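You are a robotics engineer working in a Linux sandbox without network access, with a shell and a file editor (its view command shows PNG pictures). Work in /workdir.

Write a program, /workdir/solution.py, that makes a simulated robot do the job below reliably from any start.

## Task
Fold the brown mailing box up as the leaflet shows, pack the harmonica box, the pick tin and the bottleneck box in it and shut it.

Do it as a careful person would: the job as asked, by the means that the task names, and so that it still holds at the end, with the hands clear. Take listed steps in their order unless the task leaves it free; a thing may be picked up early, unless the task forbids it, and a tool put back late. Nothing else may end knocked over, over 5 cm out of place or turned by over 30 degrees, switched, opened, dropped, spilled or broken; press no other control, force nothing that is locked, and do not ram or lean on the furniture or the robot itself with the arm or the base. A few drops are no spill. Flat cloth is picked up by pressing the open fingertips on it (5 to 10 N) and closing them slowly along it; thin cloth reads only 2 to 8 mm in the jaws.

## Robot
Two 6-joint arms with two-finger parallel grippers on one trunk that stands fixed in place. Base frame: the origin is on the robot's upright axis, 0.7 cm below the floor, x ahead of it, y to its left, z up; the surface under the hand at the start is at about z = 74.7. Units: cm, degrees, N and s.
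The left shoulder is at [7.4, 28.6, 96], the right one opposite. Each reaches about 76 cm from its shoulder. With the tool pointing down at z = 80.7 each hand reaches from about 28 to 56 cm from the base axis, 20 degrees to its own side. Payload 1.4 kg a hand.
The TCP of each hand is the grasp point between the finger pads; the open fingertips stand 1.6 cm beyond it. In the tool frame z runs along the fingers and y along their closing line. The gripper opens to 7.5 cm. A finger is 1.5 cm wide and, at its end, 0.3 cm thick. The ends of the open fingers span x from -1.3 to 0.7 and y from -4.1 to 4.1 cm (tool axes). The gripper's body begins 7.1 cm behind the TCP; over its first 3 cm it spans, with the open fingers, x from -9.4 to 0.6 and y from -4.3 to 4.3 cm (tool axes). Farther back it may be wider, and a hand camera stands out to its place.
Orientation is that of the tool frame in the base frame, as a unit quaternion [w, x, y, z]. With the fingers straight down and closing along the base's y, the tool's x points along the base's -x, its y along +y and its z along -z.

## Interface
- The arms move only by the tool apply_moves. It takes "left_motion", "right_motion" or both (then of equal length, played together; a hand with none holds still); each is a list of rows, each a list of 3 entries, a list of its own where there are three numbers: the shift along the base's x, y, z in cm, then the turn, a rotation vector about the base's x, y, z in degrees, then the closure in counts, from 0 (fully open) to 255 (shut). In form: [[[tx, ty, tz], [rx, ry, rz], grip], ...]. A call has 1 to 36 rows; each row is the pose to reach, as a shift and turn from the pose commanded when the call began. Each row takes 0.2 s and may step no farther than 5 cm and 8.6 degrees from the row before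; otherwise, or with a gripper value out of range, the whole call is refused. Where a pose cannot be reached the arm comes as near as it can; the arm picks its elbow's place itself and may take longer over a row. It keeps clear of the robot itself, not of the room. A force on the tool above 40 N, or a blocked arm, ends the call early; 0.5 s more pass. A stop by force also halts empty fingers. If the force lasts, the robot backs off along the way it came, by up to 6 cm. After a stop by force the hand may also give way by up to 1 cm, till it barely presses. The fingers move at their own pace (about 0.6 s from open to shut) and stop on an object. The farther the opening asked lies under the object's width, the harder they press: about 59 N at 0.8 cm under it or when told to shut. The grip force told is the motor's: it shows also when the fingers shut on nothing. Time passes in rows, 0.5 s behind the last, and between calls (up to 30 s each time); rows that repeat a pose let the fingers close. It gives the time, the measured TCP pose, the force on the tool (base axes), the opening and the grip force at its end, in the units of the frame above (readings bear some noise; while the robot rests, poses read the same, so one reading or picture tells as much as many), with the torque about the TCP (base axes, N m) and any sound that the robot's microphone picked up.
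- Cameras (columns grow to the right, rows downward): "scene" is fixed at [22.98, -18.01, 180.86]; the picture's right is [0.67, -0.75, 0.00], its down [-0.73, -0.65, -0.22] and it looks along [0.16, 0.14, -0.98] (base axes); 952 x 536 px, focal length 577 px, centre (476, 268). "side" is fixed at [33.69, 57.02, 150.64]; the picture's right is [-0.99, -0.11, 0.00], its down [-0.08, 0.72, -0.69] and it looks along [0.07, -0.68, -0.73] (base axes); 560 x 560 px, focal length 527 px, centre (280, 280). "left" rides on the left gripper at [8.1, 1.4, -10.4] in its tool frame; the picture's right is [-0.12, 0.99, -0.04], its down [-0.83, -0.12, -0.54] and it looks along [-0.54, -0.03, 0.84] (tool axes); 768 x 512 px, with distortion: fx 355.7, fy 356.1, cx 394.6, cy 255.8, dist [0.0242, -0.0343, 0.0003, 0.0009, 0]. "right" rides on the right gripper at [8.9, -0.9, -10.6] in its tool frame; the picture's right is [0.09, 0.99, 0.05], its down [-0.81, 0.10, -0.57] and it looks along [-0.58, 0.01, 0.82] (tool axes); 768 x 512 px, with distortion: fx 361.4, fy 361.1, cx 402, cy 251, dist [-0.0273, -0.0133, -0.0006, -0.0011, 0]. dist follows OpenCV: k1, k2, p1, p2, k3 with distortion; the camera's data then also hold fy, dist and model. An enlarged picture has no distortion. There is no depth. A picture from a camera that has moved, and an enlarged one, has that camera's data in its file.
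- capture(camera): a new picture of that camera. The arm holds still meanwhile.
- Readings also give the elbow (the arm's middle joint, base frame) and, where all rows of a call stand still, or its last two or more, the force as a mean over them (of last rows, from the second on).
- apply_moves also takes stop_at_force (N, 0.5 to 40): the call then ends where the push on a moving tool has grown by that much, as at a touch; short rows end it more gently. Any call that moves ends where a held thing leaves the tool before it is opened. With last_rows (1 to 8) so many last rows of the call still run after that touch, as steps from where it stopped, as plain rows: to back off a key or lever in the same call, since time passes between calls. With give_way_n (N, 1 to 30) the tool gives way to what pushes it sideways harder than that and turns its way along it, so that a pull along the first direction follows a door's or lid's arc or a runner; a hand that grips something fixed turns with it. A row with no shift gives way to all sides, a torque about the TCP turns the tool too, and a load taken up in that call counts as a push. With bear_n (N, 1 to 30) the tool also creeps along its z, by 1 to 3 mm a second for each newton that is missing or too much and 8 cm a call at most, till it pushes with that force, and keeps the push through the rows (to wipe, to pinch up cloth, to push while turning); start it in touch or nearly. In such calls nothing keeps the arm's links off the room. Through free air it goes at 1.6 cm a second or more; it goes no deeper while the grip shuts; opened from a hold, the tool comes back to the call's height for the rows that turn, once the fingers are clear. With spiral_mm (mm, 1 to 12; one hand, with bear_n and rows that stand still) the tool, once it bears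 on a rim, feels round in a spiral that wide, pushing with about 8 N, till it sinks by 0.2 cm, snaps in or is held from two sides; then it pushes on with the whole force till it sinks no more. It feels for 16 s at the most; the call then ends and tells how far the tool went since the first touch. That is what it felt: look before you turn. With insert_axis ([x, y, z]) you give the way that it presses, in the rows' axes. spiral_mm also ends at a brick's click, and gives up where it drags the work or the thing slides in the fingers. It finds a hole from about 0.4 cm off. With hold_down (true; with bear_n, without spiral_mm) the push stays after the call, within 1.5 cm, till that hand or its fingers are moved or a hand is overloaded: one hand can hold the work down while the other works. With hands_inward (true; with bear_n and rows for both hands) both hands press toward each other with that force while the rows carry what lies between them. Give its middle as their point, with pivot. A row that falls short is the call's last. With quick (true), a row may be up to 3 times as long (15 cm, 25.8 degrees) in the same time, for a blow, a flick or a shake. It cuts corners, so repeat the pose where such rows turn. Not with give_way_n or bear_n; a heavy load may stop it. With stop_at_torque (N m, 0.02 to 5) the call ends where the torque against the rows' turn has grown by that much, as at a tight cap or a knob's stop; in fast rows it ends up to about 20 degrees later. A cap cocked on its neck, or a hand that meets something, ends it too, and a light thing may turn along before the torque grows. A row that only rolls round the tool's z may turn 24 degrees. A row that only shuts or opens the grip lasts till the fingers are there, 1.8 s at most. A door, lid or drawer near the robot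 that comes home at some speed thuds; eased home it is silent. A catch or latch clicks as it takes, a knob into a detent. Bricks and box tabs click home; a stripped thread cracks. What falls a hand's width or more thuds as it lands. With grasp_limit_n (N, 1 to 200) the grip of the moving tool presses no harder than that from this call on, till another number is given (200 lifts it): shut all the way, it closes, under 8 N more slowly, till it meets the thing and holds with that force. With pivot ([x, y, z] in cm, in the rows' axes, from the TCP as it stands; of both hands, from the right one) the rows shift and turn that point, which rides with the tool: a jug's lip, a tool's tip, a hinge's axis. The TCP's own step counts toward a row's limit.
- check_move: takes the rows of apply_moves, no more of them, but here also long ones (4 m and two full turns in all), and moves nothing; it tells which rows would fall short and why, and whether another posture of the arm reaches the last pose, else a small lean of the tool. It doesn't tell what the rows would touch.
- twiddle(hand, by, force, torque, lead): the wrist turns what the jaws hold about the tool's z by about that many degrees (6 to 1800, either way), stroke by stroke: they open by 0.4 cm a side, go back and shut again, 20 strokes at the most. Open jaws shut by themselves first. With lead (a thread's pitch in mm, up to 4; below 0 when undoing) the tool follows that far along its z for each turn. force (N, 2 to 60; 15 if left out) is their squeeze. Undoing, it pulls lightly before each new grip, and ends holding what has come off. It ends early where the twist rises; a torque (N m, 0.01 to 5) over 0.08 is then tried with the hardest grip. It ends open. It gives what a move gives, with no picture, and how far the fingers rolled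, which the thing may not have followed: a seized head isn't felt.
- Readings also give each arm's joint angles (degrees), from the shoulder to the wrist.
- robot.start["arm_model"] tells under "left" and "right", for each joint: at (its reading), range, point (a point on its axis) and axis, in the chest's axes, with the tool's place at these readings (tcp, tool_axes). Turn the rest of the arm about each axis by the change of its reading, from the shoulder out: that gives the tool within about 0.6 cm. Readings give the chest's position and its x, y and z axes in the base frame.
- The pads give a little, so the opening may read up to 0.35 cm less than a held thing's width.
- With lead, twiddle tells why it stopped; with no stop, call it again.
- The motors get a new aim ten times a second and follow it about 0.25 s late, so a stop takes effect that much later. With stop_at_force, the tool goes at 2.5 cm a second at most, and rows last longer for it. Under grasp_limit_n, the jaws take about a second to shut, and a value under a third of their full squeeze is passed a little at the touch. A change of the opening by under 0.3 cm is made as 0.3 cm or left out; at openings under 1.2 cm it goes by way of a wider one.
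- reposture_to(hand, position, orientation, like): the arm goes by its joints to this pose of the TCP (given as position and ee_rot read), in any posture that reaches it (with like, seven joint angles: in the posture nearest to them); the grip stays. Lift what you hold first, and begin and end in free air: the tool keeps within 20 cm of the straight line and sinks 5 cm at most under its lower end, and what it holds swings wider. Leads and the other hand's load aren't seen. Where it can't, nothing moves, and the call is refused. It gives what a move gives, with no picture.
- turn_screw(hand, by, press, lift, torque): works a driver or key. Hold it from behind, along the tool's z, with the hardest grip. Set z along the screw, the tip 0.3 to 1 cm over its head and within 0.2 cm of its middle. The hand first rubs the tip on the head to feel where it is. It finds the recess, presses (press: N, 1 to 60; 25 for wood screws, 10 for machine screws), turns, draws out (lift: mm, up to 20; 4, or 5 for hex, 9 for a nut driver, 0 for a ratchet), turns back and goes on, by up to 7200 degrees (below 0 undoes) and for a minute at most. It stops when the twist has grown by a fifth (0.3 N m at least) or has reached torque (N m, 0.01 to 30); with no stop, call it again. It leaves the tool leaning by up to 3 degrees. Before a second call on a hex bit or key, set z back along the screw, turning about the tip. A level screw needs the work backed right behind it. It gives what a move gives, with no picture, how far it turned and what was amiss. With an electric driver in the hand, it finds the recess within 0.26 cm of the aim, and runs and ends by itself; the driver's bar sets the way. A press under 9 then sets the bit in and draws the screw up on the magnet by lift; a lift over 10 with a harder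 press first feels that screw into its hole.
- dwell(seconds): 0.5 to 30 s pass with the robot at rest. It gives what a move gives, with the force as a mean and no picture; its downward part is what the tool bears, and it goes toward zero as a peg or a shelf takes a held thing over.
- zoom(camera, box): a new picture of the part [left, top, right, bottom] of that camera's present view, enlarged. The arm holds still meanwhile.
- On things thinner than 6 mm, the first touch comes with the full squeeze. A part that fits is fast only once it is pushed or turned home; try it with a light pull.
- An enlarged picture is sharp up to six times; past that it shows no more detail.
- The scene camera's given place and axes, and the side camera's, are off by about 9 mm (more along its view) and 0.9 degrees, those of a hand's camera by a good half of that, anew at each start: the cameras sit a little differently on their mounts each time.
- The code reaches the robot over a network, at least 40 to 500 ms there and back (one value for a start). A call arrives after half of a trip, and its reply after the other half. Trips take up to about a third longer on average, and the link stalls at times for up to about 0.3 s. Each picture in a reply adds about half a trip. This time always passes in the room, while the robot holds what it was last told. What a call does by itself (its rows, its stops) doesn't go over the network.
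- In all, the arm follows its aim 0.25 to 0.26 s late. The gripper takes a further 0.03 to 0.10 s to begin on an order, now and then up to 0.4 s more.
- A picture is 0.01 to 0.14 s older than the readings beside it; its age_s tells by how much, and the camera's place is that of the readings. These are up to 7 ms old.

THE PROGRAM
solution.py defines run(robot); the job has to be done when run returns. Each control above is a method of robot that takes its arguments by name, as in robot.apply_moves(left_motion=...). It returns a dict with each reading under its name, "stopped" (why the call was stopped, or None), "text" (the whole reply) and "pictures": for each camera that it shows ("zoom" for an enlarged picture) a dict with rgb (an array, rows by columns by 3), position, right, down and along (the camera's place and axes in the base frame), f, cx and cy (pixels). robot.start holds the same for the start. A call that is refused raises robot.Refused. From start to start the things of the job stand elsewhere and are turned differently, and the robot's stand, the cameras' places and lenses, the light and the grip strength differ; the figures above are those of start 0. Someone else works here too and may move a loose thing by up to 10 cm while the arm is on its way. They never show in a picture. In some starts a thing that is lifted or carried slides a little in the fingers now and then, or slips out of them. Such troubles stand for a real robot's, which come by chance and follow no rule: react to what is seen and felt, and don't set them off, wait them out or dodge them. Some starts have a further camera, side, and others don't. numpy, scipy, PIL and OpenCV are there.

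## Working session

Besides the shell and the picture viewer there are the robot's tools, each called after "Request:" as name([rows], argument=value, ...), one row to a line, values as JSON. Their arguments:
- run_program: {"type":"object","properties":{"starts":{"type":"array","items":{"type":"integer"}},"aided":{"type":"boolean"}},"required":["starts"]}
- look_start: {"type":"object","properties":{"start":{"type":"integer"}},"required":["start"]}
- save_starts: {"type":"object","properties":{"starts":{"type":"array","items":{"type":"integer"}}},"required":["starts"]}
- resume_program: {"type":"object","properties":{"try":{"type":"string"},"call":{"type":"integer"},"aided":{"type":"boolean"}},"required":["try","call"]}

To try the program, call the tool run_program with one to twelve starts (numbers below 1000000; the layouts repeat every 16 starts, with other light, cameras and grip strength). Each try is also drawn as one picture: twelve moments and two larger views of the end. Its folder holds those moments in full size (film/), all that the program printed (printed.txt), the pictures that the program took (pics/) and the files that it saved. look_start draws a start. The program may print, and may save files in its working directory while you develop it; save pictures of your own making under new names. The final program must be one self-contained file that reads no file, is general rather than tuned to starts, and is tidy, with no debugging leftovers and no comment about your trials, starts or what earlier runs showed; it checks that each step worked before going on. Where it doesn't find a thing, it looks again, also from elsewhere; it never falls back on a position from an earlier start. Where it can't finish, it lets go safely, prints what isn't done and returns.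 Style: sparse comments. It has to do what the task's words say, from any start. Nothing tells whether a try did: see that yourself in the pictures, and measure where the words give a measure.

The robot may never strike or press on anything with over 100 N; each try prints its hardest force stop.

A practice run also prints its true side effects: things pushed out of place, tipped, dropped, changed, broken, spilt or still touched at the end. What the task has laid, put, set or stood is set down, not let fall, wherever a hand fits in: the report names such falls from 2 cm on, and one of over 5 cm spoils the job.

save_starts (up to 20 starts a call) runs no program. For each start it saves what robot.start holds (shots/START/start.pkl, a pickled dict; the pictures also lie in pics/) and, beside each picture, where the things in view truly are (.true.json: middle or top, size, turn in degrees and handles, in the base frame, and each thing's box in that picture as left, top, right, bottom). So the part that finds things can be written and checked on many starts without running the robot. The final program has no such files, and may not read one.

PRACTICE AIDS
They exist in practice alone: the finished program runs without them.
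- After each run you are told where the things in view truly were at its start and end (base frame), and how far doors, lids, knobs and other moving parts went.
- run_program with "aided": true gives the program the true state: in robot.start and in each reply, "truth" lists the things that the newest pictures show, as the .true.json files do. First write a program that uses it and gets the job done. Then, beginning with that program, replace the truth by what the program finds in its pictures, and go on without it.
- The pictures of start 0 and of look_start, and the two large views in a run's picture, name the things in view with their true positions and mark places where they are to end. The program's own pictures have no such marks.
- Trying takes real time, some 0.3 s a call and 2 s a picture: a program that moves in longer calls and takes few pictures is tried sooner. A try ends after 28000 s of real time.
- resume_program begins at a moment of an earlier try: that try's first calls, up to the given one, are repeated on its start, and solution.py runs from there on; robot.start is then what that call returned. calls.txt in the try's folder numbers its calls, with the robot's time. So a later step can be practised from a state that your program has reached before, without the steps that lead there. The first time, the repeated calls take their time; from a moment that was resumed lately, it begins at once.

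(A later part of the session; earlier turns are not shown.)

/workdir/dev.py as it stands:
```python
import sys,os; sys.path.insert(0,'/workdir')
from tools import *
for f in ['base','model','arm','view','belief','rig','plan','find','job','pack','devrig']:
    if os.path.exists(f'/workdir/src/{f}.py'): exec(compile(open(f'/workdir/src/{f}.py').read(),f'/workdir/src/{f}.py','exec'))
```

```bash
cd /workdir && cat src/base.py src/model.py src/arm.py src/view.py
```

```text
"""Folds a card mailing box from its flat blank, packs three things into it and shuts it."""
import collections
import contextlib
import copy
import itertools
import re

import cv2
import numpy as np
from numpy.linalg import inv, norm
from scipy.fft import fft2, ifft2
from scipy.sparse.csgraph import dijkstra
from scipy.spatial import KDTree
from scipy.spatial.distance import cdist
from scipy.spatial.transform import Rotation

EX, EY, EZ = np.eye(3)


class Trouble(Exception):
    """A step that can't be finished."""


class Mishap(Trouble):
    """A stroke that was cut short and may be tried again."""


def V(*values):
    return np.array(values, float)


def unit(v):
    return np.asarray(v, float) / np.linalg.norm(v, axis=-1, keepdims=True)


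def dot(a, b):
    return (a * b).sum(-1)


def sind(a):
    return np.sin(np.radians(a))


def cosd(a):
    return np.cos(np.radians(a))


def heading(a):
    return V(cosd(a), sind(a))


def atand(y, x):
    return np.degrees(np.arctan2(y, x))


def wrap(a, period=360):
    return (a + period / 2) % period - period / 2


def from_rotvec(v):
    return Rotation.from_rotvec(np.radians(v)).as_matrix()


def rotvec(R):
    return np.degrees(Rotation.from_matrix(R).as_rotvec())


def rot(axis, degrees):
    return cv2.Rodrigues(unit(axis) * np.radians(degrees))[0]


def frame(z, x):
    z = unit(z)
    x = unit(np.asarray(x, float) - z * np.dot(x, z))
    return np.column_stack([x, np.cross(z, x), z])


def pose(p=(0, 0, 0), R=np.eye(3)):
    T = np.zeros(np.shape(R)[:-2] + (4, 4))
    T[..., :3, :3], T[..., :3, 3], T[..., 3, 3] = R, p, 1
    return T


def split(T):
    return T[..., :3, 3], T[..., :3, :3]


def moved(T, points):
    return points @ np.swapaxes(T[..., :3, :3], -1, -2) + T[..., None, :3, 3]


def shifted(x=0.0, y=0.0, z=0.0):
    return pose((x, y, z))


def turned(axis, degrees):
    return pose(R=rot(axis, degrees))


def lying(x, y, z, yaw):
    return pose((x, y, z), rot(EZ, yaw))


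def steps(first, last, step):
    return np.linspace(first, last, int(abs(last - first) / step + 1.99))


DOWN = frame(-EZ, -EX)


class Prism:
    """All that lies over the convex hull of some points, up to a height."""

    def __init__(self, points, top=0.0, within=0.001):
        hull = cv2.approxPolyDP(cv2.convexHull(np.float32(points)[:, :2].copy()), within, True)[:, 0].astype(float)
        self.normals = unit((np.roll(hull, -1, 0) - hull)[:, ::-1] * [1, -1])
        self.offsets, self.top = dot(self.normals, hull), top

    def beside(self, P):
        return np.max([P[..., 0] * a + P[..., 1] * b - c for (a, b), c in zip(self.normals, self.offsets)], 0)

    def distance(self, P):
        return np.hypot(np.maximum(self.beside(P), 0), np.maximum(P[..., 2] - self.top, 0))


# ---------------------------------------------------------------- the blank
# Blank frame: origin under the middle of the floor, x across, y toward the lid, z up.

HALF_CARD = 0.15
STATE, PLACE = ['x', 'y', 'z', 'yaw', 'tip'], ['x', 'y', 'yaw']


class Panel:
    def __init__(self, name, parent, hinge, outward, outline):
        self.name, self.parent = name, parent
        self.hinge = V(*hinge, HALF_CARD)
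        self.axis = np.cross(V(*outward, 0), EZ)
        poly = np.array(outline, float)
        self.outline = poly if cv2.contourArea(np.float32(poly), True) > 0 else poly[::-1]
        out, along = (poly - hinge) @ outward, (poly - hinge) @ self.axis[:2]
        self.reach = out.max()
        self.crease = pose(self.hinge + self.axis * along[out > self.reach - 0.01].mean(), frame(-EZ, -self.axis))
        self.beside = Prism(poly).beside

    def bent(self, angle):
        turn = rot(self.axis, angle)
        return pose(self.hinge - turn @ self.hinge, turn)


def mirrored(half):
    return half + [(-x, y) for x, y in half[::-1]]


def make_panels():
    panels = [
        Panel('floor', None, (0, 0), (1, 0), mirrored([(8.65, -9.15), (8.65, 9.15)])),
        Panel('front', 'floor', (0, -9.15), (0, -1), mirrored([(8.79, -9.15), (8.79, -14.27), (8.39, -14.27)])),
        Panel('top', 'front', (0, -14.27), (0, -1), mirrored([(8.39, -14.27), (8.39, -14.92)])),
        Panel('inner', 'top', (0, -14.92), (0, -1),
              mirrored([(8.39, -14.92), (8.1, -19.8), (6.52, -19.8), (6.32, -20.1), (3.2, -20.1), (3.0, -19.8)])),
        Panel('back', 'floor', (0, 9.15), (0, 1), mirrored([(8.67, 9.15), (8.67, 14.27), (8.25, 14.27)])),
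        Panel('lid', 'back', (0, 14.27), (0, 1), mirrored([(8.25, 14.27), (8.25, 31.56)])),
        Panel('flap', 'lid', (0, 31.56), (0, 1), mirrored([(7.72, 31.56), (6.5, 35.83)]))]
    for s, tag in ((1, '+'), (-1, '-')):
        def on_side(points):
            return [(s * x, y) for x, y in points]
        panels += [
            Panel('side' + tag, 'floor', (s * 8.65, 0), (s, 0),
                  on_side([(8.65, -8.85), (13.76, -8.85), (13.76, 8.85), (8.65, 8.85)])),
            Panel('front ear' + tag, 'side' + tag, (0, -8.85), (0, -1),
                  on_side([(8.98, -8.85), (13.6, -8.85), (13.6, -12.8), (12.6, -14.77), (8.98, -14.77)])),
            Panel('back ear' + tag, 'side' + tag, (0, 8.85), (0, 1),
                  on_side([(8.98, 8.85), (13.6, 8.85), (13.6, 12.65), (12.6, 14.65), (8.98, 14.65)])),
            Panel('wing' + tag, 'lid', (s * 8.25, 0), (s, 0),
                  on_side([(8.25, 14.89), (9.05, 15.05), (9.9, 15.63), (10.78, 16.62), (11.68, 17.95),
                           (12.5, 19.57), (12.5, 29.2), (8.25, 30.94)]))]
    return {p.name: p for p in panels}


PANELS = make_panels()
NAMES = list(PANELS)
KEYS = STATE + NAMES[1:]


def lineage(name):
    return [] if name == 'floor' else [name] + lineage(PANELS[name].parent)


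def make_edge_samples(spacing=0.6):
    """Points on the panels' borders: panel, place, outward direction, and the crease they lie on (0: a cut edge)."""
    rows = []
    slots = [np.array([(a, -8.71), (a, -8.22), (a + 3.66, -8.22), (a + 3.66, -8.71)]) for a in (-6.6, 2.94)]
    for i, panel in enumerate(PANELS.values()):
        joined = [p for p in PANELS.values() if p.parent and panel.name in (p.name, p.parent)]
        for poly in [panel.outline] + (slots if i == 0 else []):
            for a, b in zip(poly, np.roll(poly, -1, 0)):
                length = np.linalg.norm(b - a)
                if length < 0.6:
                    continue
                t = (b - a) / length
                crease = [NAMES.index(p.name) for p in joined
                          if max(abs(np.cross(p.axis, V(*e, 0) - p.hinge)[2]) for e in (a, b)) < 0.02]
                n = max(1, round(length / spacing))
                rows += [(i, *(a + (b - a) * (k + 0.5) / n), t[1], -t[0], max(crease + [0])) for k in range(n)]
    rows = np.array(rows)
    flat = np.zeros((len(rows), 1))
    return (rows[:, 0].astype(int), np.hstack([rows[:, 1:3], flat + HALF_CARD]),
            np.hstack([rows[:, 3:5], flat]), rows[:, 5].astype(int))


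EDGE_PANEL, EDGE_POINT, EDGE_OUT, EDGE_CREASE = make_edge_samples()
MOVED_BY = np.array([[h in lineage(n) for h in NAMES[1:]] for n in NAMES])


class Box(dict):
    """The blank's place on the table, how far it is tipped over its back crease, and the angle of each crease."""

    def __init__(self, *args, **values):
        super().__init__({k: 0.0 for k in KEYS})
        self.update(*args, **values)

    def but(self, changes):
        return Box({**self, **changes})

    @property
    def T(self):
        return pose((self['x'], self['y'], self['z']), rot(EZ, self['yaw']))

    def at(self, x, y, z):
        return (self.T @ V(x, y, z, 1))[:3]

    def frames(self, T=None):
        """Where each panel's part of the flat blank has gone."""
        out = {'floor': (self.T if T is None else T) @ PANELS['back'].bent(-self['tip'])}
        for name in NAMES[1:]:
            out[name] = out[PANELS[name].parent] @ PANELS[name].bent(self[name])
        return out

    def crease(self, name):
        """In the blank's frame: x along the crease, y outward and z downward as seen from the panel it hangs on."""
        return self.frames(np.eye(4))[PANELS[name].parent] @ PANELS[name].crease

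    def outline(self):
        """Points on the panels' borders, in the blank's frame."""
        return moved(np.array(list(self.frames(np.eye(4)).values()))[EDGE_PANEL], EDGE_POINT[:, None])[EDGE_CREASE <= EDGE_PANEL, 0][::3]

    def edges(self, eye, flat_creases=False):
        """The border samples that show from `eye`: index, place, direction, outward direction, face normal."""
        frames = self.frames()
        ts, Rs = split(np.array(list(frames.values()))[EDGE_PANEL])
        P = np.einsum('nij,nj->ni', Rs, EDGE_POINT) + ts
        out = np.einsum('nij,nj->ni', Rs, EDGE_OUT)
        facing = np.sign(((eye - P) * Rs[:, :, 2]).sum(1))
        face = Rs[:, :, 2] * facing[:, None]
        bend = np.array([0.0] + [self[n] for n in NAMES[1:]])[EDGE_CREASE] * facing
        P = P + HALF_CARD * (face - out * np.tan(np.radians(np.clip(bend, 0, 130)) / 2)[:, None])
        shows = (EDGE_CREASE == 0) | (np.abs(bend) > 35) | (EDGE_CREASE == EDGE_PANEL) & flat_creases
        for i, name in enumerate(NAMES):
            t, R = split(frames[name])
            a, b = (P - t) @ R - V(0, 0, HALF_CARD), (eye - t) @ R - V(0, 0, HALF_CARD)
            for level in (HALF_CARD - 0.02, 0.02 - HALF_CARD):
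                u = (level - a[:, 2]) / (b[2] - a[:, 2] + 1e-9)
                hit = a[:, :2] + u[:, None] * (b - a)[:, :2]
                inside = PANELS[name].beside(hit) < 0.05
                shows &= ~(inside & (u * np.linalg.norm(b - a, axis=1) > 0.1) & (u < 1) & (EDGE_PANEL != i))
        k = np.flatnonzero(shows)
        return k, P[k], np.cross(Rs[k, :, 2], out[k]), out[k], face[k]

    def jacobian(self, k, P):
        J = np.zeros((len(P), 3, len(KEYS)))
        J[:, :, :3] = np.eye(3)
        J[:, :, 3] = np.radians(np.cross(EZ, P - self.at(0, 0, 0)))
        J[:, :, 4] = np.radians(np.cross(-self.T[:3, 0], P - self.at(*PANELS['back'].hinge)))
        frames = self.frames()
        for j, name in enumerate(NAMES[1:]):
            t, R = split(frames[name])
            m = MOVED_BY[EDGE_PANEL[k], j]
            J[m, :, len(STATE) + j] = np.radians(np.cross(R @ PANELS[name].axis, P[m] - t - R @ PANELS[name].hinge))
        return J

    def distances(self, P, T=None):
        """About how far points are from each panel."""
        out = {}
        for name, F in self.frames(T).items():
            p = (P - F[:3, 3]) @ F[:3, :3]
            out[name] = np.hypot(np.maximum(PANELS[name].beside(p), 0), p[..., 2] - HALF_CARD) - HALF_CARD
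        return out


# ---------------------------------------------------------------- the arms
# A hand's place is always that of the middle between its fingertips.

TIP = V(-0.25, 0, 1.6)
WRIST = V(-4.4, 0, -16.67) - TIP
UPPER_ARM, FOREARM, WRIST_LINK, ELBOW_KINK = 26.4, 25.23, 7.4, 13.76
FULL_OPENING = 7.5
JOINT_STIFFNESS = V(80, 80, 80, 10, 10, 10)
NO_PUSH = np.zeros(6)


def force(f, lever=(0, 0, 0)):
    return np.r_[f, np.cross(lever, f)]


def nudged(T, shift):
    return pose(T[:3, 3] + shift[3:], from_rotvec(shift[:3]) @ T[:3, :3])


def between(T, goal):
    return np.r_[rotvec((goal @ inv(T))[:3, :3]), (goal - T)[:3, 3]]


def hand_pose(side, q):
    q = np.moveaxis(q, -1, 0)[..., None]
    out, n = EX * cosd(q[0]) + EY * sind(q[0]), EY * cosd(q[0]) - EX * sind(q[0])
    upper, fore, d = (out * sind(a) + EZ * cosd(a) for a in (q[1], q[1] + q[2] - ELBOW_KINK, q[1] + q[2] + q[3]))
    z, x0 = d * cosd(q[4]) - n * sind(q[4]), np.cross(n, d)
    x = x0 * cosd(q[5]) + np.cross(z, x0) * sind(q[5])
    R = np.stack([x, np.cross(z, x), z], -1)
    return pose(V(6, 30 * side, 96) + 2 * out + UPPER_ARM * upper + FOREARM * fore + WRIST_LINK * d - R @ WRIST, R)


class Posture:
    """The joints of an arm whose hand has the pose `T`, which may be a stack of poses."""

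    def __init__(self, side, T):
        root, (tip, R) = V(6, 30 * side, 96), split(T)
        wrist, z = tip + R @ WRIST, R[..., 2]
        out = unit((wrist - root) * [1, 1, 0])
        n = np.cross(EZ, out)
        d = unit(z - n * dot(z, n)[..., None])
        shoulder, knuckle = root + 2 * out, wrist - WRIST_LINK * d
        r, h = dot(knuckle - shoulder, out), (knuckle - shoulder)[..., 2]
        self.stretch = np.hypot(r, h)
        c = np.clip((self.stretch ** 2 - UPPER_ARM ** 2 - FOREARM ** 2) / (2 * UPPER_ARM * FOREARM), -1, 1)
        q2 = atand(r, h) - atand(FOREARM * np.sqrt(1 - c * c), UPPER_ARM + FOREARM * c)
        q3 = np.degrees(np.arccos(c)) + ELBOW_KINK
        q4 = wrap(atand(dot(d, out), d[..., 2]) - q2 - q3)
        q5 = -np.degrees(np.arcsin(dot(z, n)))
        x0 = np.cross(n, d)
        q6 = atand(dot(np.cross(x0, R[..., 0]), z), dot(x0, R[..., 0]))
        self.q = np.stack([atand(out[..., 1], out[..., 0]), q2, q3, q4, q5, q6], -1)
        elbow = shoulder + UPPER_ARM * (out * sind(q2)[..., None] + EZ * cosd(q2)[..., None])
        self.side, self.T, self.tip, self.R, self.down = side, T, tip, R, d
        self.points, self.axes = [root, shoulder, elbow, knuckle, wrist, wrist], [EZ, n, n, n, x0, z]

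    def margin(self, zeros=0):
        """Degrees left to the nearest end of a joint."""
        q = np.abs(self.q - zeros)
        return np.min([(50.6 - self.stretch) * 5, 170 - q[..., 2], 87 - q[..., 3], 84 - q[..., 4], 117 - q[..., 5]], 0)

    def links(self):
        """The arm above the hand as (end, end, radius)."""
        _, shoulder, elbow, knuckle, wrist, _ = self.points
        return [(shoulder, elbow, 4.5), (elbow, knuckle, 4.0), (knuckle, wrist, 3.8), (wrist, wrist - 7 * self.axes[4], 3.4)]

    def joint_effects(self):
        return np.array([np.r_[a, np.radians(np.cross(a, self.tip - p))] for a, p in zip(self.axes, self.points)]).T

    def torques(self, push):
        """The joints' torques for a push, given as force (N) and moment (N cm) about the fingertips."""
        return np.stack([dot(a, np.cross(self.tip - p, push[:3]) + push[3:]) for a, p in zip(self.axes, self.points)], -1) / 100

    def pushing(self, push):
        """The pose to ask for so that the soft joints give that push at this one."""
        return hand_pose(self.side, self.q + np.degrees(self.torques(push) / JOINT_STIFFNESS))

    def error_terms(self, push=NO_PUSH):
        """How the hand's true place depends on the joints' zeros, their sag, their play and the arm's seat."""
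        _, shoulder, elbow, knuckle, wrist, _ = self.points
        masses = [(1.3, (shoulder + elbow) / 2), (0.9, (elbow + knuckle) / 2),
                  (0.45, knuckle + 5 * self.down - 5 * self.axes[4]), (0.35, wrist + 3 * self.axes[5]),
                  (0.7, self.tip + self.R @ V(-3.95, 0, -9.1))]
        load = V(0, *[0.098 * sum(m * (c - self.points[j]) for m, c in masses[j - 1:]) @ np.cross(self.axes[j], EZ)
                      for j in range(1, 6)]) - self.torques(push)
        J = self.joint_effects()
        return np.hstack([J, (J * load)[:, 1:5], (J * np.tanh(load / V(1, 1, 1, 0.1, 0.05, 1)))[:, 3:5], np.eye(6)])


ARM_ERROR = np.r_[np.zeros(6), 0.03, 0.04, 0.25, 0.25, 0.22, 0.05, np.zeros(6)]
ARM_DOUBT = np.r_[0.6, 0.8, 0.6, 2.0, 1.8, 1.8, 0.03, 0.04, 0.1, 0.1, 0.08, 0.05, [0.15] * 3, [0.15] * 3]
JOINT_SCATTER = V(0.14, 0.04, 0.07, 0.12, 0.12, 0.25)


def block(xs, ys, zs):
    return list(itertools.product(xs, ys, zs))


def hand_pieces(opening, camera):
    """The hand as convex pieces, in tool axes from the fingertips: four of the fingers, then body and camera."""
    pieces = []
    for s in (1, -1):
        def ys(thickness):
            return s * opening / 2, s * (opening / 2 + thickness)
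        middle = block((-5.0, 0.75), ys(1.5), [-4.9])
        pieces += [block((-0.55, 0.55), ys(0.25), [0]) + middle,
                   middle + block([-9.15], ys(2.2), [-6.3]) + block((-9.15, 0.85), ys(2.5), [-8.2])]
    wide = max(4.3, opening / 2 + 2.5)
    pieces += [block((-9.15, 0.85), (-wide, wide), (-8.0, -10.8)), block((-9.0, -1.2), (-3, 3), (-10.8, -16)),
               np.array(block((-1.5, 1.5), (-1.3, 1.3), (-1.6, 1.4))) + camera + V(0.5, 0, -0.6),
               np.array(block((-9.5, 0), (-0.7, 0.7), (-1.2, 0))) + camera]
    return [np.array(p, float) for p in pieces]


def hand_balls(opening, camera):
    """The hand as balls (x, y, z, radius), which are the more generous the farther they are from the fingertips."""
    balls = []
    for depth in (0.25, 0.9, 1.6, 2.4, 3.3, 4.4, 5.7, 7.2):
        r = np.interp(depth, [0, 4.9, 8.2], [0.13, 0.75, 1.25])
        xs = np.linspace(np.interp(depth, [0, 4.9, 6.3], [-0.55, -5.0, -9.15]) + r, 0.65 - r, 3 + (depth > 5))
        balls += [(*c, r) for c in block(xs, (-opening / 2 - r, opening / 2 + r), [-depth])]
    wide = max(4.3, opening / 2 + 2.5) - 1.5
    balls += [(*c, 1.6) for c in block((-7.7, -4.2, -0.7), np.linspace(-wide, wide, 4), [-9.4])]
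    balls += [(-5, 0, -13, 3.7), (*(camera + V(0.5, 0, -0.7)), 1.9)] + [(*(camera - V(x, 0, 0.6)), 0.9) for x in (2.5, 5)]
    balls = np.array(balls)
    balls[:, 3] += 0.06 * norm(balls[:, :3] * [1, 0, 1], axis=1)
    return balls


class Arm:
    holding = None

    def __init__(self, name, start):
        self.name, self.side = name, 1 if name == 'left' else -1
        self.error = ARM_ERROR
        self.read(start)
        self.wanted = self.sent = self.reading
        self.wanted_opening, self.push, self.astray = self.opening, NO_PUSH, False
        self.camera = (inv(self.reading) @ V(*start['pictures'][name]['position'], 1))[:3]

    def read(self, reply):
        w, x, y, z = reply[self.name + '_ee_rot']
        self.reading = pose(reply[self.name + '_position'], Rotation.from_quat([x, y, z, w]).as_matrix()) @ pose(TIP)
        self.force = V(*reply.get(self.name + '_mean force', reply[self.name + '_contact_force']))
        self.opening = reply[self.name + '_grip_width']

    def shift(self, T, push):
        return Posture(self.side, T).error_terms(push) @ self.error

    def truly(self, T):
        return nudged(T, self.shift(T, self.push))

    def as_read(self, T, push):
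        return nudged(T, -self.shift(nudged(T, -self.shift(T, push)), push))

    @property
    def pose(self):
        return self.truly(self.reading)

    @property
    def tip(self):
        return self.pose[:3, 3]

    @property
    def aim(self):
        return self.truly(self.wanted)

    @property
    def empty(self):
        return self.opening < 0.08

    def bulk(self, posture):
        """The whole arm as a few large balls: their middles and radii."""
        hand = np.array([(0, 0, -1, 1.5), (-2, 0, -5, 3.5), (-4, 0, -10, 5), (*self.camera, 2)])
        links = [(a + (b - a) * u, r) for (a, b, r), n in zip(posture.links(), (3, 5, 1, 2)) for u in np.linspace(1, 0, n, False)]
        middles = np.concatenate([moved(posture.T, hand[:, :3]), np.stack([c for c, _ in links], -2)], -2)
        return middles, np.r_[hand[:, 3], [r for _, r in links]]

    def ease(self, T):
        """How well poses keep from the joints' ends, the robot's shelf and its shoulders: 1 is ample, 0 is not at all."""
        posture = Posture(self.side, T)
        hand = moved(T, np.array([(-1.9, 0, -2.7), (-3.8, 0, -7.2), self.camera]))
        P = np.concatenate([hand, np.stack(posture.points[3:5], -2)], -2)
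        shelf = norm(np.maximum(np.abs(P - V(0, 0, 81.7)) - V(14, 41, 0.8), 0), axis=-1)
        seats = norm(np.maximum(np.abs(np.abs(P) - V(6, 30, 91.4)) - V(0, 0, 6.4), 0), axis=-1) - 3.5
        body = (np.minimum(shelf, seats) - V(8.4, 10.5, 5.8, 9, 7)).min(-1)
        return np.minimum((posture.margin(self.error[:6]) - 2) / 10, body / 3)


# ---------------------------------------------------------------- pictures

class View:
    """A picture with its camera. `shift` (turn in degrees about `pivot`, then cm) corrects the camera's place."""

    def __init__(self, pic):
        self.rgb = np.asarray(pic['rgb'])
        self.h, self.w = self.rgb.shape[:2]
        u, _, vt = np.linalg.svd(np.column_stack([pic['right'], pic['down'], pic['along']]))
        self.R0, self.p0 = u @ vt, V(*pic['position'])
        self.f = V(pic['f'], pic.get('fy') or pic['f'])
        self.c = V(pic['cx'], pic['cy']) - 0.5
        self.dist = np.zeros(5) if pic.get('dist') is None else V(*pic['dist'])
        self.pivot = self.p0
        self.free = np.ones((self.h, self.w), np.uint8)
        self.place(np.zeros(6))
        log = np.log(cv2.GaussianBlur(self.rgb.astype(np.float32), (0, 0), 0.7) + 12)
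        self.tones = log @ np.float32([[1 / 3, 1.4, 0.5], [1 / 3, -1.4, 0.5], [1 / 3, 0, -1.0]])

    def place(self, shift):
        self.shift = shift
        turn = from_rotvec(shift[:3])
        self.R, self.p = turn @ self.R0, self.pivot + turn @ (self.p0 - self.pivot) + shift[3:]

    def project(self, P):
        d = (np.asarray(P, float) - self.p) @ self.R
        z = np.maximum(d[..., 2], 0.05)
        x, y = d[..., 0] / z, d[..., 1] / z
        k1, k2, p1, p2, k3 = self.dist
        r = np.minimum(x * x + y * y, 1.1 * ((self.c / self.f) ** 2).sum())
        s = 1 + r * (k1 + r * (k2 + r * k3))
        xc, yc = np.clip(x, -2, 2), np.clip(y, -2, 2)
        return self.c + self.f * np.stack([x * s + 2 * p1 * xc * yc + p2 * (r + 2 * xc * xc),
                                           y * s + 2 * p2 * xc * yc + p1 * (r + 2 * yc * yc)], -1)

    def rays(self, uv):
        xy = cv2.undistortPoints(((np.reshape(uv, (-1, 1, 2)) - self.c) / self.f), np.eye(3), self.dist)[:, 0]
        d = np.column_stack([xy, np.ones(len(xy))]) @ self.R.T
        return d / np.linalg.norm(d, axis=1)[:, None]

    def on_level(self, uv, z):
        d = self.rays(uv)
        return self.p + d * ((z - self.p[2]) / d[:, 2:])

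    def sample(self, image, uv):
        uv = uv.astype(np.float32)
        return cv2.remap(image, uv[..., 0], uv[..., 1], cv2.INTER_LINEAR, borderMode=cv2.BORDER_REPLICATE)

    def hide(self, points, margin=0.0):
        depth = (points - self.p) @ self.R[:, 2]
        if depth.max() > 1.5:
            hull = cv2.convexHull(np.clip(self.project(points[depth > 1]), -5000, 5000).astype(np.int32))
            cv2.fillConvexPoly(self.free, hull, 0)
            cv2.polylines(self.free, [hull], True, 0, int(min(2 * margin * self.f[0] / depth.max() + 3, 400)))

    def shows(self, uv):
        u, v = np.rint(np.clip(uv[..., 0], 0, self.w - 1)).astype(int), np.rint(np.clip(uv[..., 1], 0, self.h - 1)).astype(int)
        return (u > 2) & (u < self.w - 3) & (v > 2) & (v < self.h - 3) & (self.free[v, u] > 0)


class EdgeLines:
    """For each border sample of the box in a view: the picture's edges near it, and how it moves with the unknowns."""

    def __init__(self, view, box, basis, width):
        k, P, along, out, face = box.edges(view.p)
        uv = view.project(P)
        D = np.stack([view.project(P + 0.01 * e) - uv for e in np.eye(3)], -1) / 0.01
        t = np.einsum('nij,nj->ni', D, along)
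        scale = view.f[0] / np.maximum((P - view.p) @ view.R[:, 2], 1)
        keep = view.shows(uv) & (np.linalg.norm(t, axis=1) > 0.2 * scale) & ((P - view.p) @ view.R[:, 2] > 2)
        k, P, out, face, uv, D, t, scale = (a[keep] for a in (k, P, out, face, uv, D, t, scale))
        self.k, self.uv = k, uv
        self.weight = np.minimum(np.linalg.norm(t, axis=1) / scale, 1) * np.where(EDGE_CREASE[k] > 0, 0.4, 1.0)
        t = t / np.linalg.norm(t, axis=1)[:, None]
        n = t[:, ::-1] * [1, -1]
        n = n * np.where(np.einsum('ni,nij,nj->n', n, D, out) < 0, -1, 1)[:, None]
        self.n = n
        g = np.einsum('ni,nij->nj', n, D)
        self.J = np.hstack([np.einsum('nj,njk->nk', g, box.jacobian(k, P)),
                            -np.radians(np.cross(P - view.pivot - view.shift[3:], g)), -g]) @ basis
        self.sigma = np.hypot(0.6, scale * np.where(EDGE_CREASE[k] > 0, 0.09, 0.04))
        apart = (uv - uv[:, None]) / scale[:, None, None]
        together = (abs(dot(apart, n[:, None])) < 0.2) & (abs(dot(apart, t[:, None])) < 0.3) & (abs(t @ t.T) > 0.95)
        self.weight /= np.maximum(together @ self.weight, 1)
        self.spread = np.linalg.norm(self.J, axis=1) * width
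        self.at, self.strength = np.zeros((len(k), 6)), np.zeros((len(k), 6))
        if not len(k):
            return
        reach = int(np.clip(np.max(2.5 * self.spread + 3 * self.sigma), 8, 90))
        steps = np.arange(-reach - 3, reach + 4)
        grid = uv[:, None] + steps[None, :, None] * n[:, None]
        side = (np.clip(0.12 * scale, 1, 2.5)[:, None] * t)[:, None]
        profile = sum(view.sample(view.tones, grid + j * side) for j in range(-2, 3)) / 5
        step = (profile[:, 4:] + profile[:, 3:-1] - profile[:, 1:-3] - profile[:, :-4]) / 2
        size = np.linalg.norm(step, axis=2)
        # A cut is darker than the face beside it, unless it looks up; then either of its borders may show.
        cut, upward = (EDGE_CREASE[k] == 0)[:, None] * -2 * HALF_CARD * dot(g, face)[:, None], out[:, 2:] > 0.6
        size[(cut > 1) & ~upward & (step[:, :, 0] > 0)] *= 0.15
        a, b, c = size[:, :-2], size[:, 1:-1], size[:, 2:]
        peak = (b >= a) & (b > c) & view.shows(grid[:, 3:-3])
        floor = 0.03 + 2 * np.percentile(size, 35, axis=1)[:, None]
        strength = np.where(peak, b ** 3 / (b ** 3 + floor ** 3), 0)
        at = steps[3:-3] + np.clip(0.5 * (a - c) / np.minimum(a - 2 * b + c, -1e-6), -0.5, 0.5)
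        at, strength = np.hstack([at, at - cut]), np.hstack([strength, 0.7 * strength * (upward & (cut > 1))])
        rank = strength * np.exp(-0.5 * (at / (2 * self.spread + 4 * self.sigma)[:, None]) ** 2)
        best = np.argsort(-rank, 1)[:, :6]
        self.at, self.strength = np.take_along_axis(at, best, 1), np.take_along_axis(strength, best, 1)


CLUTTER, SEEN = 0.12, 0.45


def settle(lines, x, x0, blurs):
    """Robust least squares on edge candidates, from blurred to sharp; unknowns are in units of their doubt."""
    J, at, strength, sigma, weight = lines.J, lines.at, lines.strength, lines.sigma, lines.weight
    for blur in blurs:
        s = np.hypot(sigma, blur)
        r = at - (J @ x)[:, None]
        like = strength * np.exp(-0.5 * (r / s[:, None]) ** 2)
        share = like / (like.sum(1) + CLUTTER)[:, None] * (0.35 * weight / s ** 2)[:, None]
        H = (J * share.sum(1)[:, None]).T @ J + np.eye(len(x))
        x = x + np.linalg.solve(H, J.T @ (share * r).sum(1) - (x - x0))
    like = (strength * np.exp(-0.5 * ((at - (J @ x)[:, None]) / s[:, None]) ** 2)).max(1)
    return x, H, like, 0.35 * weight @ np.log((1 + like / CLUTTER) / 3) - 0.5 * (x - x0) @ (x - x0)
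```

```bash
cd /workdir && cat t24.py; cat py; cat mk.py; cat dry.py | head -80; cat an lg ll
```

```text
import json,glob,re,numpy as np
seen={}
for f in glob.glob('/workdir/runs/*/pics/000_scene.json')+glob.glob('/workdir/shots/*/pics/000_scene.json'):
    m=re.search(r'runs/\d+_start(\d+)/|shots/(\d+)/',f)
    if not m: continue
    k=int(m.group(1) or m.group(2)); j=json.load(open(f))
    try: s=json.load(open(f.replace('scene','side')))['position']
    except: s=None
    seen[k]=(j['position'],s)
print(len(seen))
P=np.array([v[0] for v in seen.values()]); print(np.percentile(P,[0,10,50,90,100],axis=0).round())
for k,(p,s) in sorted(seen.items(),key=lambda kv:kv[1][0][2])[:22]: print(k,k%16,np.round(p),s and np.round(s))
S=np.array([v[1] for v in seen.values() if v[1]]); print(len(S),np.percentile(S,[0,10,50,90,100],axis=0).round())
#!/bin/bash
cd /workdir; OMP_NUM_THREADS=1 OPENBLAS_NUM_THREADS=1 PYTHONPATH=/workdir:$PYTHONPATH python3 "$@"
import sys,glob,os,re,py_compile
args=sys.argv[1:]; mark=None
if '-m' in args:
    i=args.index('-m'); mark=args[i+1]; del args[i:i+2]
final='final' in args
s=''.join(open(f'/workdir/src/{p}.py').read() for p in ['base','model','arm','view','belief','rig','plan','find','job','pack']+['devrig']*(not final))
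if mark:
    runs,name=mark.split(':'); ds=[sorted(glob.glob(f'/workdir/runs/{run}*'))[0] for run in runs.split(',')]
    s+='SAVED=%r\nSTAGE=%r\n'%([open(f'{d}/mark_{name}.txt').read() for d in ds],name)
    for d in ds: print(d,re.search(r'MARK %s (\d+)'%name,open(d+'/log.txt').read()).group(0))
for a in args*(not final): s+=open(a).read() if os.path.exists(a) else a+'\n'
open('/workdir/solution.py','w').write(s); py_compile.compile('/workdir/solution.py',doraise=True)
"""Kinematic dry run on a layout: no pictures, strokes do what is expected. 100*k+layout jitters the layout."""
import sys,os,pickle,json,glob,types
from dev import *
os.makedirs('/workdir/tmp/dry',exist_ok=True); os.chdir('/workdir/tmp/dry')
class Fake:
    Refused=OSError
    def __init__(s,k):
        s.seed=k//100; k%=100
        s.start=pickle.load(open(f'/workdir/shots/{k}/start.pkl','rb')); s.k=k
        s.start['truth']=[t for f in glob.glob(f'/workdir/shots/{k}/**/*.true.json',recursive=True) for t in json.load(open(f))['things']]
class Dry(Job):
    rows=0; loud=False
    def log(s,*a): print(*a,end='\n' if s.loud or 'why' in a[0] else '; ')
    def call(s,*a,**k): return {'text':'','stopped':None}
    def play(s,arm,rows,options,resumes):
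        rows=[(arm.as_read(T,p),o,p) for T,o,p in rows]
        prev=arm.sent
        for T,_,push in rows:
            P=Posture(arm.side,T).pushing(push); d=between(prev@pose(-TIP),P@pose(-TIP)); prev=P; s.rows+=1
            if norm(d[3:])>5 or norm(d[:3])>8.6: s.log('LONG ROW',s.tag,d)
            if arm.ease(P)<-0.3: s.log('TIGHT',s.tag,'%.2f'%arm.ease(P),Posture(arm.side,P).q.round()); break
        arm.wanted,arm.wanted_opening,arm.push=rows[-1]; arm.reading=arm.wanted; arm.sent=Posture(arm.side,arm.wanted).pushing(arm.push); s.rows+=4
        arm.opening=max(arm.wanted_opening,s.width if s.tag.startswith('pack ') else 0.3)
        return True
    def survey(s):
        T=truebox(s.truth)
        for k in STATE[:4]: s.belief.expect(k,T[k],0.1)
        v=s.placed(s.fixed['scene'],'scene'); s.belief.weigh([v],[(0,{})]); s.map_table(v)
        for it in s.items: t=s.truth[it.name]; it.lay(lying(*t['centre'][:2],t['foot_top_z'][0],t['yaw']))
        s.find_board(v); mid=np.mean([it.place for it in s.items],0); d=(mid-s.board.place)*[1,1,0]
        if norm(d)>3.5: s.log('BOARD OFF',d)
        if s.robot.seed:
            r=np.random.default_rng(s.robot.seed*100+s.robot.k); a=r.uniform(-12,12); M=lying(r.uniform(-3,3),r.uniform(-8,8),0,0)@lying(35,0,0,a)@shifted(-35)
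            for it in s.items+[s.board]: it.lay(M@it.T@turned(EZ,r.uniform(0,180)*(it.name[:3]=='bot')))
            for p in s.clutter+[s.table]: p.normals=p.normals@M[:2,:2].T; p.offsets=p.offsets+p.normals@M[:2,3]
            s.belief.x[:2]=(M@s.box.T)[:2,3]; s.belief.x[3]+=a
        s.log('at %.0f,%.0f,%.0f'%tuple(s.belief.x[[0,1,3]]))
        for a in s.arms: s.park(a)
    def look(s,*a,**k): return 1
    def spot(s,item,*a,**k):
        item.lay(pose(s.ground(item.place),item.T[:3,:3])); return True
    def mark(s,name): pass
    def state(s,*a): return ''
    def recover(s):
        s.bad=s.__dict__.get('bad',0)+1
        if s.bad>2: raise Trouble('too many')
        super().recover()
    def seat_tabs(s,w): w.go(spot(-0.33,1.7),1,NO_PUSH); s.clicks=1; return True
    def review(s,arm,*a,**k):
        for n,(v,_) in s.outcomes[0][1].items(): s.belief.expect(n,v-(3 if s.tag.startswith(('stand','overbend S')) else 0),1)
        s.outcomes=UNCHANGED
    def change_hold(s,st): s.log('REGRIP'); super().change_hold(st)
    def carry(s,goal):
        h=s.holder; tag=s.tag; super().carry(goal); s.log('%s->%.0f,%.0f,%.0f%s'%(tag,s.box['x'],s.box['y'],s.box['yaw'],'H'*bool(h)))
    def set_hands(s,o):
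        if o.score<FAIR: s.log('LOW %s %.2f'%(s.tag,o.score))
        return Plain.set_hands(s,o)
    def begin(s,*strokes,**k):
        try: return super().begin(*strokes,**k)
        except Trouble as e:
            if s.loud:
                for st in strokes: why(s,st)
            raise
    def pack(s,item,o,*a):
        s.width=item.size[1]; s.log('%s %s t%.0f %.2f'%(item.name[:4],o.arm.name[0],np.degrees(np.arccos(o.grip[2,2])),o.score)); super().pack(item,o,*a)
    def approach(s,item,o): s.last=o; s.it=item,item.T; return super().approach(item,o)
    def draw(s,items):
        super().draw(items); item,was=s.it; st=s.last.stroke.stages[1]; s.log(('DRAG ' if st.opening else 'HOOK ')+item.name[:4],'%.2f'%s.last.score,'a%.0f'%np.degrees(np.arcsin(s.last.grip[2,1])))
        if not st.opening and not item.round: item.lay(pose((was[:3,3]+item.place)/2,rot(EZ,np.sign(st.T[0,3]*st.T[1,3])*250/item.size[0])@was[:3,:3]))
if __name__=='__main__':
  for k in sys.argv[1:]:
    if k=='-v': Dry.loud=True; continue
    print('==',k,end=': '); g=Dry(Fake(int(k))); t=time.time()
    try:
        for n in STAGES: getattr(g,n)()
    except Trouble as e: pass
    print('t=%.0f cpu=%.0f'%(g.rows*.2,time.time()-t),flush=True)
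#!/bin/bash
for d in /workdir/runs/$1*; do echo "== ${d##*/}"; grep -h "MISHAP\|TROUBLE\|!!\|LOST\|TILT\|draw\|change_hold\|press_front\|shut:" $d/log.txt | grep -v "heard: click, click" | sed 's/the force on the tool passed its limit at//; s/; the commanded pose is now the measured one//; s/stopped in row/row/; s/^ *//' | cut -c1-${2:-110}; grep -ho "bc [A-Z+-]*:\|overbend [A-Z+-]*:\|stand_up [A-Z+-]*:\|\] [FB]E.:" $d/log.txt | sort | uniq -c | awk '$1>1' | tr -s ' ' | tr '\n' ';'; echo; done
#!/bin/bash
cd /workdir; if [ -n "$1" ]; then d=$(ls -d runs/$1 runs/$1* 2>/dev/null | head -1); else d=$(ls -dt runs/* | head -1); fi; echo $d; sed -n "/${3:-.}/,\$p" $d/log.txt | sed -E 's/ [FB]E[+-]=(-[0-9]+\(-?[0-9]\)|(89|90)\((7[6-9]|8[0-9])\))//g; s/ERR\((([+-]0\.[0-9]|[+-]1\.[0-3]) ){2}[+-]0\.[0-6] [+-][0-2]\) ?//; s/break_crease/bc/; s/fold_ear //' | grep -v '^MARK' | cut -c1-${2:-150}
#!/bin/bash
cd /workdir; d=$(ls -d runs/$1 runs/$1* 2>/dev/null | head -1); awk -F'[][]' -v a=$2 -v b=$3 '$2>=a && $2<=b' $d/long.txt | sed -E 's/\] [a-z_]+( [^:]*)?: /] /; s/ERR\([^)]*\) //' | cut -c1-${4:-140}
```

```bash
cd /workdir && cat src/devrig.py; ls runs 2>/dev/null | tail -30; ls -d */ 
```

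```text
import pickle, time, base64, zlib
np.set_printoptions(suppress=True, precision=2, linewidth=220)
TR={'left side':'side-','right side':'side+','left front ear':'front ear-','right front ear':'front ear+','left back ear':'back ear-','right back ear':'back ear+','front wall':'front','wall top':'top','inner wall':'inner','back wall':'back','lid':'lid','left lid wing':'wing-','right lid wing':'wing+','lid flap':'flap'}
AB={'side-':'S-','side+':'S+','front ear-':'FE-','front ear+':'FE+','back ear-':'BE-','back ear+':'BE+','front':'F','top':'T','inner':'I','back':'B','lid':'L','wing-':'W-','wing+':'W+','flap':'FL'}
def truebox(T):
    b=T['base']; B=Box(x=b['centre'][0],y=b['centre'][1],z=(b['centre'][2]+sum(b['foot_top_z']))/3-0.15,yaw=b['yaw'])
    for k,v in TR.items():
        if k in T: B[v]=T[k]['now']
    if b['tilt']>6 and B['back']>6:
        t=B['tip']=b['tilt']; B['x'],B['y'],_=B.at(0,-9.15*(1-cosd(t)),0); B['z']-=9.15*sind(t)
    return B
def draw(view,box,col=(0,255,0),im=None,r=20):
    if im is None: im=view.rgb[:,:,::-1].copy()
    k,P,*_=box.edges(view.p); UV=view.project(P)
    for kk,uv,ok in zip(k,UV,view.shows(UV)):
        if ok: cv2.circle(im,(int(uv[0]*16),int(uv[1]*16)),r,col if not EDGE_CREASE[kk] else (255,128,0),-1,cv2.LINE_AA,4)
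    return im
SAVED=STAGE=UNTIL=None; NOSIDE=False; VERBOSE=()
STAGES=['survey','fold_sides','fold_ears','fold_front','fold_back','fold_wings','pack_all','shut_lid']
import io,traceback
Plain=Job
LAST=[0,0]; _weigh=Belief.weigh
def weigh(b,views,guesses,*a):
    LAST[:]=_weigh(b,views,guesses,*a),guesses; return LAST[0]
Belief.weigh=weigh
class Job(Plain):
    verbose=False
    def __init__(self, robot):
        self.truth={}; self.n=0; self.shots=[]; self.t=0; self.tag=''; self.fresh=set(); self.chosen=''
        self.robot=robot
        if not SAVED: super().__init__(robot)
        else:
            class U(pickle.Unpickler):
                def persistent_load(s,k): return self if k=='self' else globals()[k]
            self.__dict__.update(min((U(io.BytesIO(zlib.decompress(base64.b64decode(s)))).load() for s in SAVED),key=lambda d:sum(norm((a.reading@pose(-TIP))[:3,3]-robot.start[a.name+'_position']) for a in d['arms'])+abs(d['t']-robot.start['t'])))
            for a in self.arms: a.error=self.belief.x[self.belief.part[a.name+' arm']]
        if NOSIDE is True or NOSIDE==2 and not SAVED and round(self.fixed['scene'].p0[0]*100)%2: self.fixed.pop('side',None)
        self.log('cameras',*self.fixed)
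        self.note(robot.start)
    def mark(self,name):
        self.call('dwell',seconds=0.5)
        for v in self.fixed.values(): v.rgb=v.tones=v.free=None
        class P(pickle.Pickler):
            def persistent_id(s,o): return 'self' if o is self else o.__name__ if isinstance(o,type) and globals().get(o.__name__) is o and o.__module__==__name__ else None
        f=io.BytesIO(); P(f).dump({k:v for k,v in self.__dict__.items() if k not in('robot','shots','views','reply')})
        open('mark_%s.txt'%name,'w').write(base64.b64encode(zlib.compress(f.getvalue())).decode())
        self.log('MARK',name,self.n,'t=%.0f'%self.t)
    def log(self,*a):
        with open('log.txt','a') as f: print(*a,file=f)
    def note(self,r):
        self.t=r.get('t',self.t); self.reply=r
        for t in r.get('truth') or []:
            k=t['name'].replace('brown mailing box','').strip() or 'base'; self.truth[k]=t; self.fresh.add(TR.get(k,k))
    def call(self,control,**kw):
        self.n+=1
        if control=='apply_moves': self.fresh=set()
        r=super().call(control,**kw); self.note(r)
        if control not in('zoom','capture','check_move'):
            extra=[l for l in r['text'].split('\n') if not re.match(r'(None|stops so|t:|left_|right_|chest|left joints|right joints)',l)]
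            if extra: self.log('   !! [%d]'%self.n,self.tag,re.sub(r'\(the readings.*|out of reach, app.*?can:','',' / '.join(extra)))
        return r
    def play(self,arm,rows,options,*a):
        ok=super().play(arm,rows,options,*a); r=self.reply
        with open('moves.pkl','ab') as f: pickle.dump(dict(n=self.n,ok=ok,side=arm.side,sent=arm.sent,rows=rows,read=arm.reading,F=r[arm.name+'_contact_force'],Fm=arm.force,M=r[arm.name+'_moment'],tag=self.tag,w=arm.opening),f)
        with open('long.txt','a') as f: print(self.state(),file=f)
        if self.tag.split(' ')[0] in VERBOSE and not self.__dict__.get('travelling'): self.snap()
        return ok
    def travel(self,*a,**k):
        self.travelling=True
        try: super().travel(*a,**k)
        finally: self.travelling=False
    def view(self,camera,*a):
        v=super().view(camera,*a); v.n,v.cam=self.n,camera; self.__dict__.setdefault('views',[]).append(v); del self.views[:-6]
        return v
    def keep(self,view,im=None):
        cv2.imwrite('v%04d.jpg'%view.n,view.rgb[:,:,::-1] if im is None else im,[1,85])
        self.shots.append(dict(n=view.n,cam=view.cam,tag=self.tag))
        pickle.dump(self.shots,open('shots.pkl','wb'))
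    def packview(self,v):
        return dict(view={a:b for a,b in v.__dict__.items() if a not in('rgb','tones','free')},rgb=cv2.imencode('.jpg',v.rgb,[1,97,cv2.IMWRITE_JPEG_SAMPLING_FACTOR,0x111111])[1],free=cv2.imencode('.png',v.free)[1])
    def look(self,cameras,*a,**k):
        before=(self.belief.x.copy(),self.belief.C.copy())
        ok=super().look(cameras,*a,**k); vs=self.views[-len(cameras):]; s,guesses=LAST
        for v in vs: self.keep(v,draw(v,self.box))
        pickle.dump(dict(views=[self.packview(v) for v in vs],before=before,truth=self.truth,fresh=self.fresh,a=[guesses],tag=self.tag,s=s),open('f%04d.pkl'%self.n,'wb'))
        if s<0.55 and len(cameras)>1 or s<0.55 and 'scene' in cameras: self.log('   [%d] %s %s %.2f'%(self.n,self.tag,'+'.join(c[:2] for c in cameras),s))
        return ok
    def spot(self,item,near,cameras):
        ok=super().spot(item,near,cameras); vs=self.views[-len(cameras):]; t=self.truth.get(item.name)
        for v in vs:
            im=v.rgb[:,:,::-1].copy()
            if ok: cv2.polylines(im,[cv2.convexHull(np.int32(v.project(moved(item.T,item.corners))))],True,(0,255,0),1)
            self.keep(v,im)
        pickle.dump(dict(views=[self.packview(v) for v in vs],near=near,item=item.name,truth=self.truth,x=self.belief.x),open('i%04d.pkl'%self.n,'wb'))
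        self.log('   [%d] spot %s %s'%(self.n,item.name[:4],'+'.join(c[:2] for c in cameras)),'LOST' if not ok else item.place.round(1),*([] if not(ok and t) else ['err',(item.place-V(*t['centre'][:2],t['foot_top_z'][0])).round(1),'' if item.round else '%+.0f'%wrap(atand(item.T[1,0],item.T[0,0])-t['yaw'],180),'TILT%d'%t['tilt'] if t['tilt']>3 else '']))
        return ok
    def snap(self,size=44,at=(0,3,3)):
        self.keep(self.view('side' if 'side' in self.fixed else 'scene',min((a.tip for a in self.arms if not a.holding and not (a.push==HOLD).all()),key=lambda p:norm(p-self.box.at(0,5,0))),30))
    def review(self,*a,**k):
        r=super().review(*a,**k); self.log(self.state(True)); return r
    def set_hands(self,o):
        if o.score<0.5: self.log('   set %s %.2f'%(self.tag,o.score),o.arm and o.arm.name)
        return super().set_hands(o)
    def recover(self):
        self.log('   MISHAP',self.tag,sys.exc_info()[1]); super().recover(); self.log(self.state(True))
    def state(self,review=False):
        b=self.box; f=lambda v,d:'['+' '.join('%.*f'%(d,x) for x in v)+']'
        T=truebox(self.truth) if 'base' in self.truth else b; key='was%d'%review
        was=self.__dict__.get(key,Box()); self.__dict__[key]=dict(T)
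        d=[wrap(b[k]-T[k]) for k in STATE[:4]]; s=''
        if max(abs(wrap(T[k]-was[k])) for k in STATE)>1: s+='box %.1f %.1f %.0f '%(T['x'],T['y'],T['yaw'])+('tilt%d '%self.truth['base']['tilt'] if 'base' in self.truth and self.truth['base']['tilt'] else '')
        if (np.abs(d)>[.5,.5,.35,2]).any(): s+='ERR(%+.1f %+.1f %+.1f %+.0f) '%tuple(d)
        wrong=lambda k: review and k in self.fresh and abs(b[k]-T[k])>5 and k not in('top','inner')
        s+=' '.join('%s=%.0f%s'%(AB[k],T[k],'(%.0f)'%b[k] if wrong(k) else '') for k in AB if abs(T[k]-was[k])>1.5 or wrong(k))
        if not review: s+=''.join(' | %s%s F%s w%.1f'%(a.name[0].upper(),f((inv(b.T)@a.pose)[:3,3],1),f(a.force@b.T[:3,:3],0),a.opening) for a in self.arms if a.tip[2]<b['z']+20 and not (a.push==HOLD).all())
        return '[%d] %s: %s'%(self.n,self.tag,s)
import sys
def tagged(name):
    def f(self,*a,**k):
        if name in STAGES and not (STAGES.index(STAGE) if STAGE else -1)<STAGES.index(name)<=(STAGES.index(UNTIL) if UNTIL else 9): return
        old=self.tag; self.tag=' '.join([name]+[AB.get(v,v) if isinstance(v,str) else v.name[:4] if isinstance(v,Item) else '%.0f,%.0f,%.0f'%(v['x'],v['y'],v['yaw']) for v in (a[0][-1:] if name=='carry' else a[:1]) if isinstance(v,(str,Item,Box))])
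        try: r=getattr(Plain,name)(self,*a,**k)
        except Exception as e:
            if name in STAGES: self.log('TROUBLE',self.tag,repr(e),*([] if isinstance(e,Trouble) else traceback.format_exc().split('\n')[-7:-2]))
            raise
        if name in STAGES: self.mark(name)
        self.tag=old; return r
    setattr(Job,name,f)
for _n in STAGES+'break_crease stand_up overbend carry fold_ear lift_front roll_front lift_back raise_back lay_lid shut pack draw press_front tuck change_hold'.split(): tagged(_n)
def why(g,st,box=None):
    box=box or g.box
    for arm in [a for a in g.arms if not a.holding and st.only in (None,a)]:
        P=box.T@st.poses; E=arm.ease(P)
        R=np.array([room(hand_at(arm,st.poses[:,i],s.opening),box.but(s.angles),s.floor,st.held) for i,s in enumerate(st.stages[:1]+st.stages)]).T+0.5
        C=np.array([g.clear_of_things(hand_at(arm,P[:,i],s.opening),st.held) for i,s in enumerate(st.stages[:1]+st.stages)]).T/1.5
        i=np.argmax(np.min([E,R,C],0).min(1))
        g.log('  why',arm.name,'x%.0f t%.0f'%(st.grips[i][0,3],atand(st.grips[i][0,2],st.grips[i][2,2])),'ease',E[i].round(1),'room',R[i].round(1),'things',C[i].round(1),'q',Posture(arm.side,P[i,np.argmin(E[i])]).q.round())
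099_start1756
099_start1773
099_start1790
100_start103
100_start105
100_start107
100_start111
100_start115
100_start131
100_start147
100_start163
100_start1651
100_start1702
100_start1790
100_start99
101_start3203
101_start3223
101_start3241
101_start3259
101_start3279
101_start3281
101_start3300
101_start3318
101_start3336
101_start3354
101_start3373
101_start3390
102_start3279
103_start3259
104_start3259
__pycache__/
exp/
old/
pics/
runs/
shots/
src/
start0/
tmp/
```

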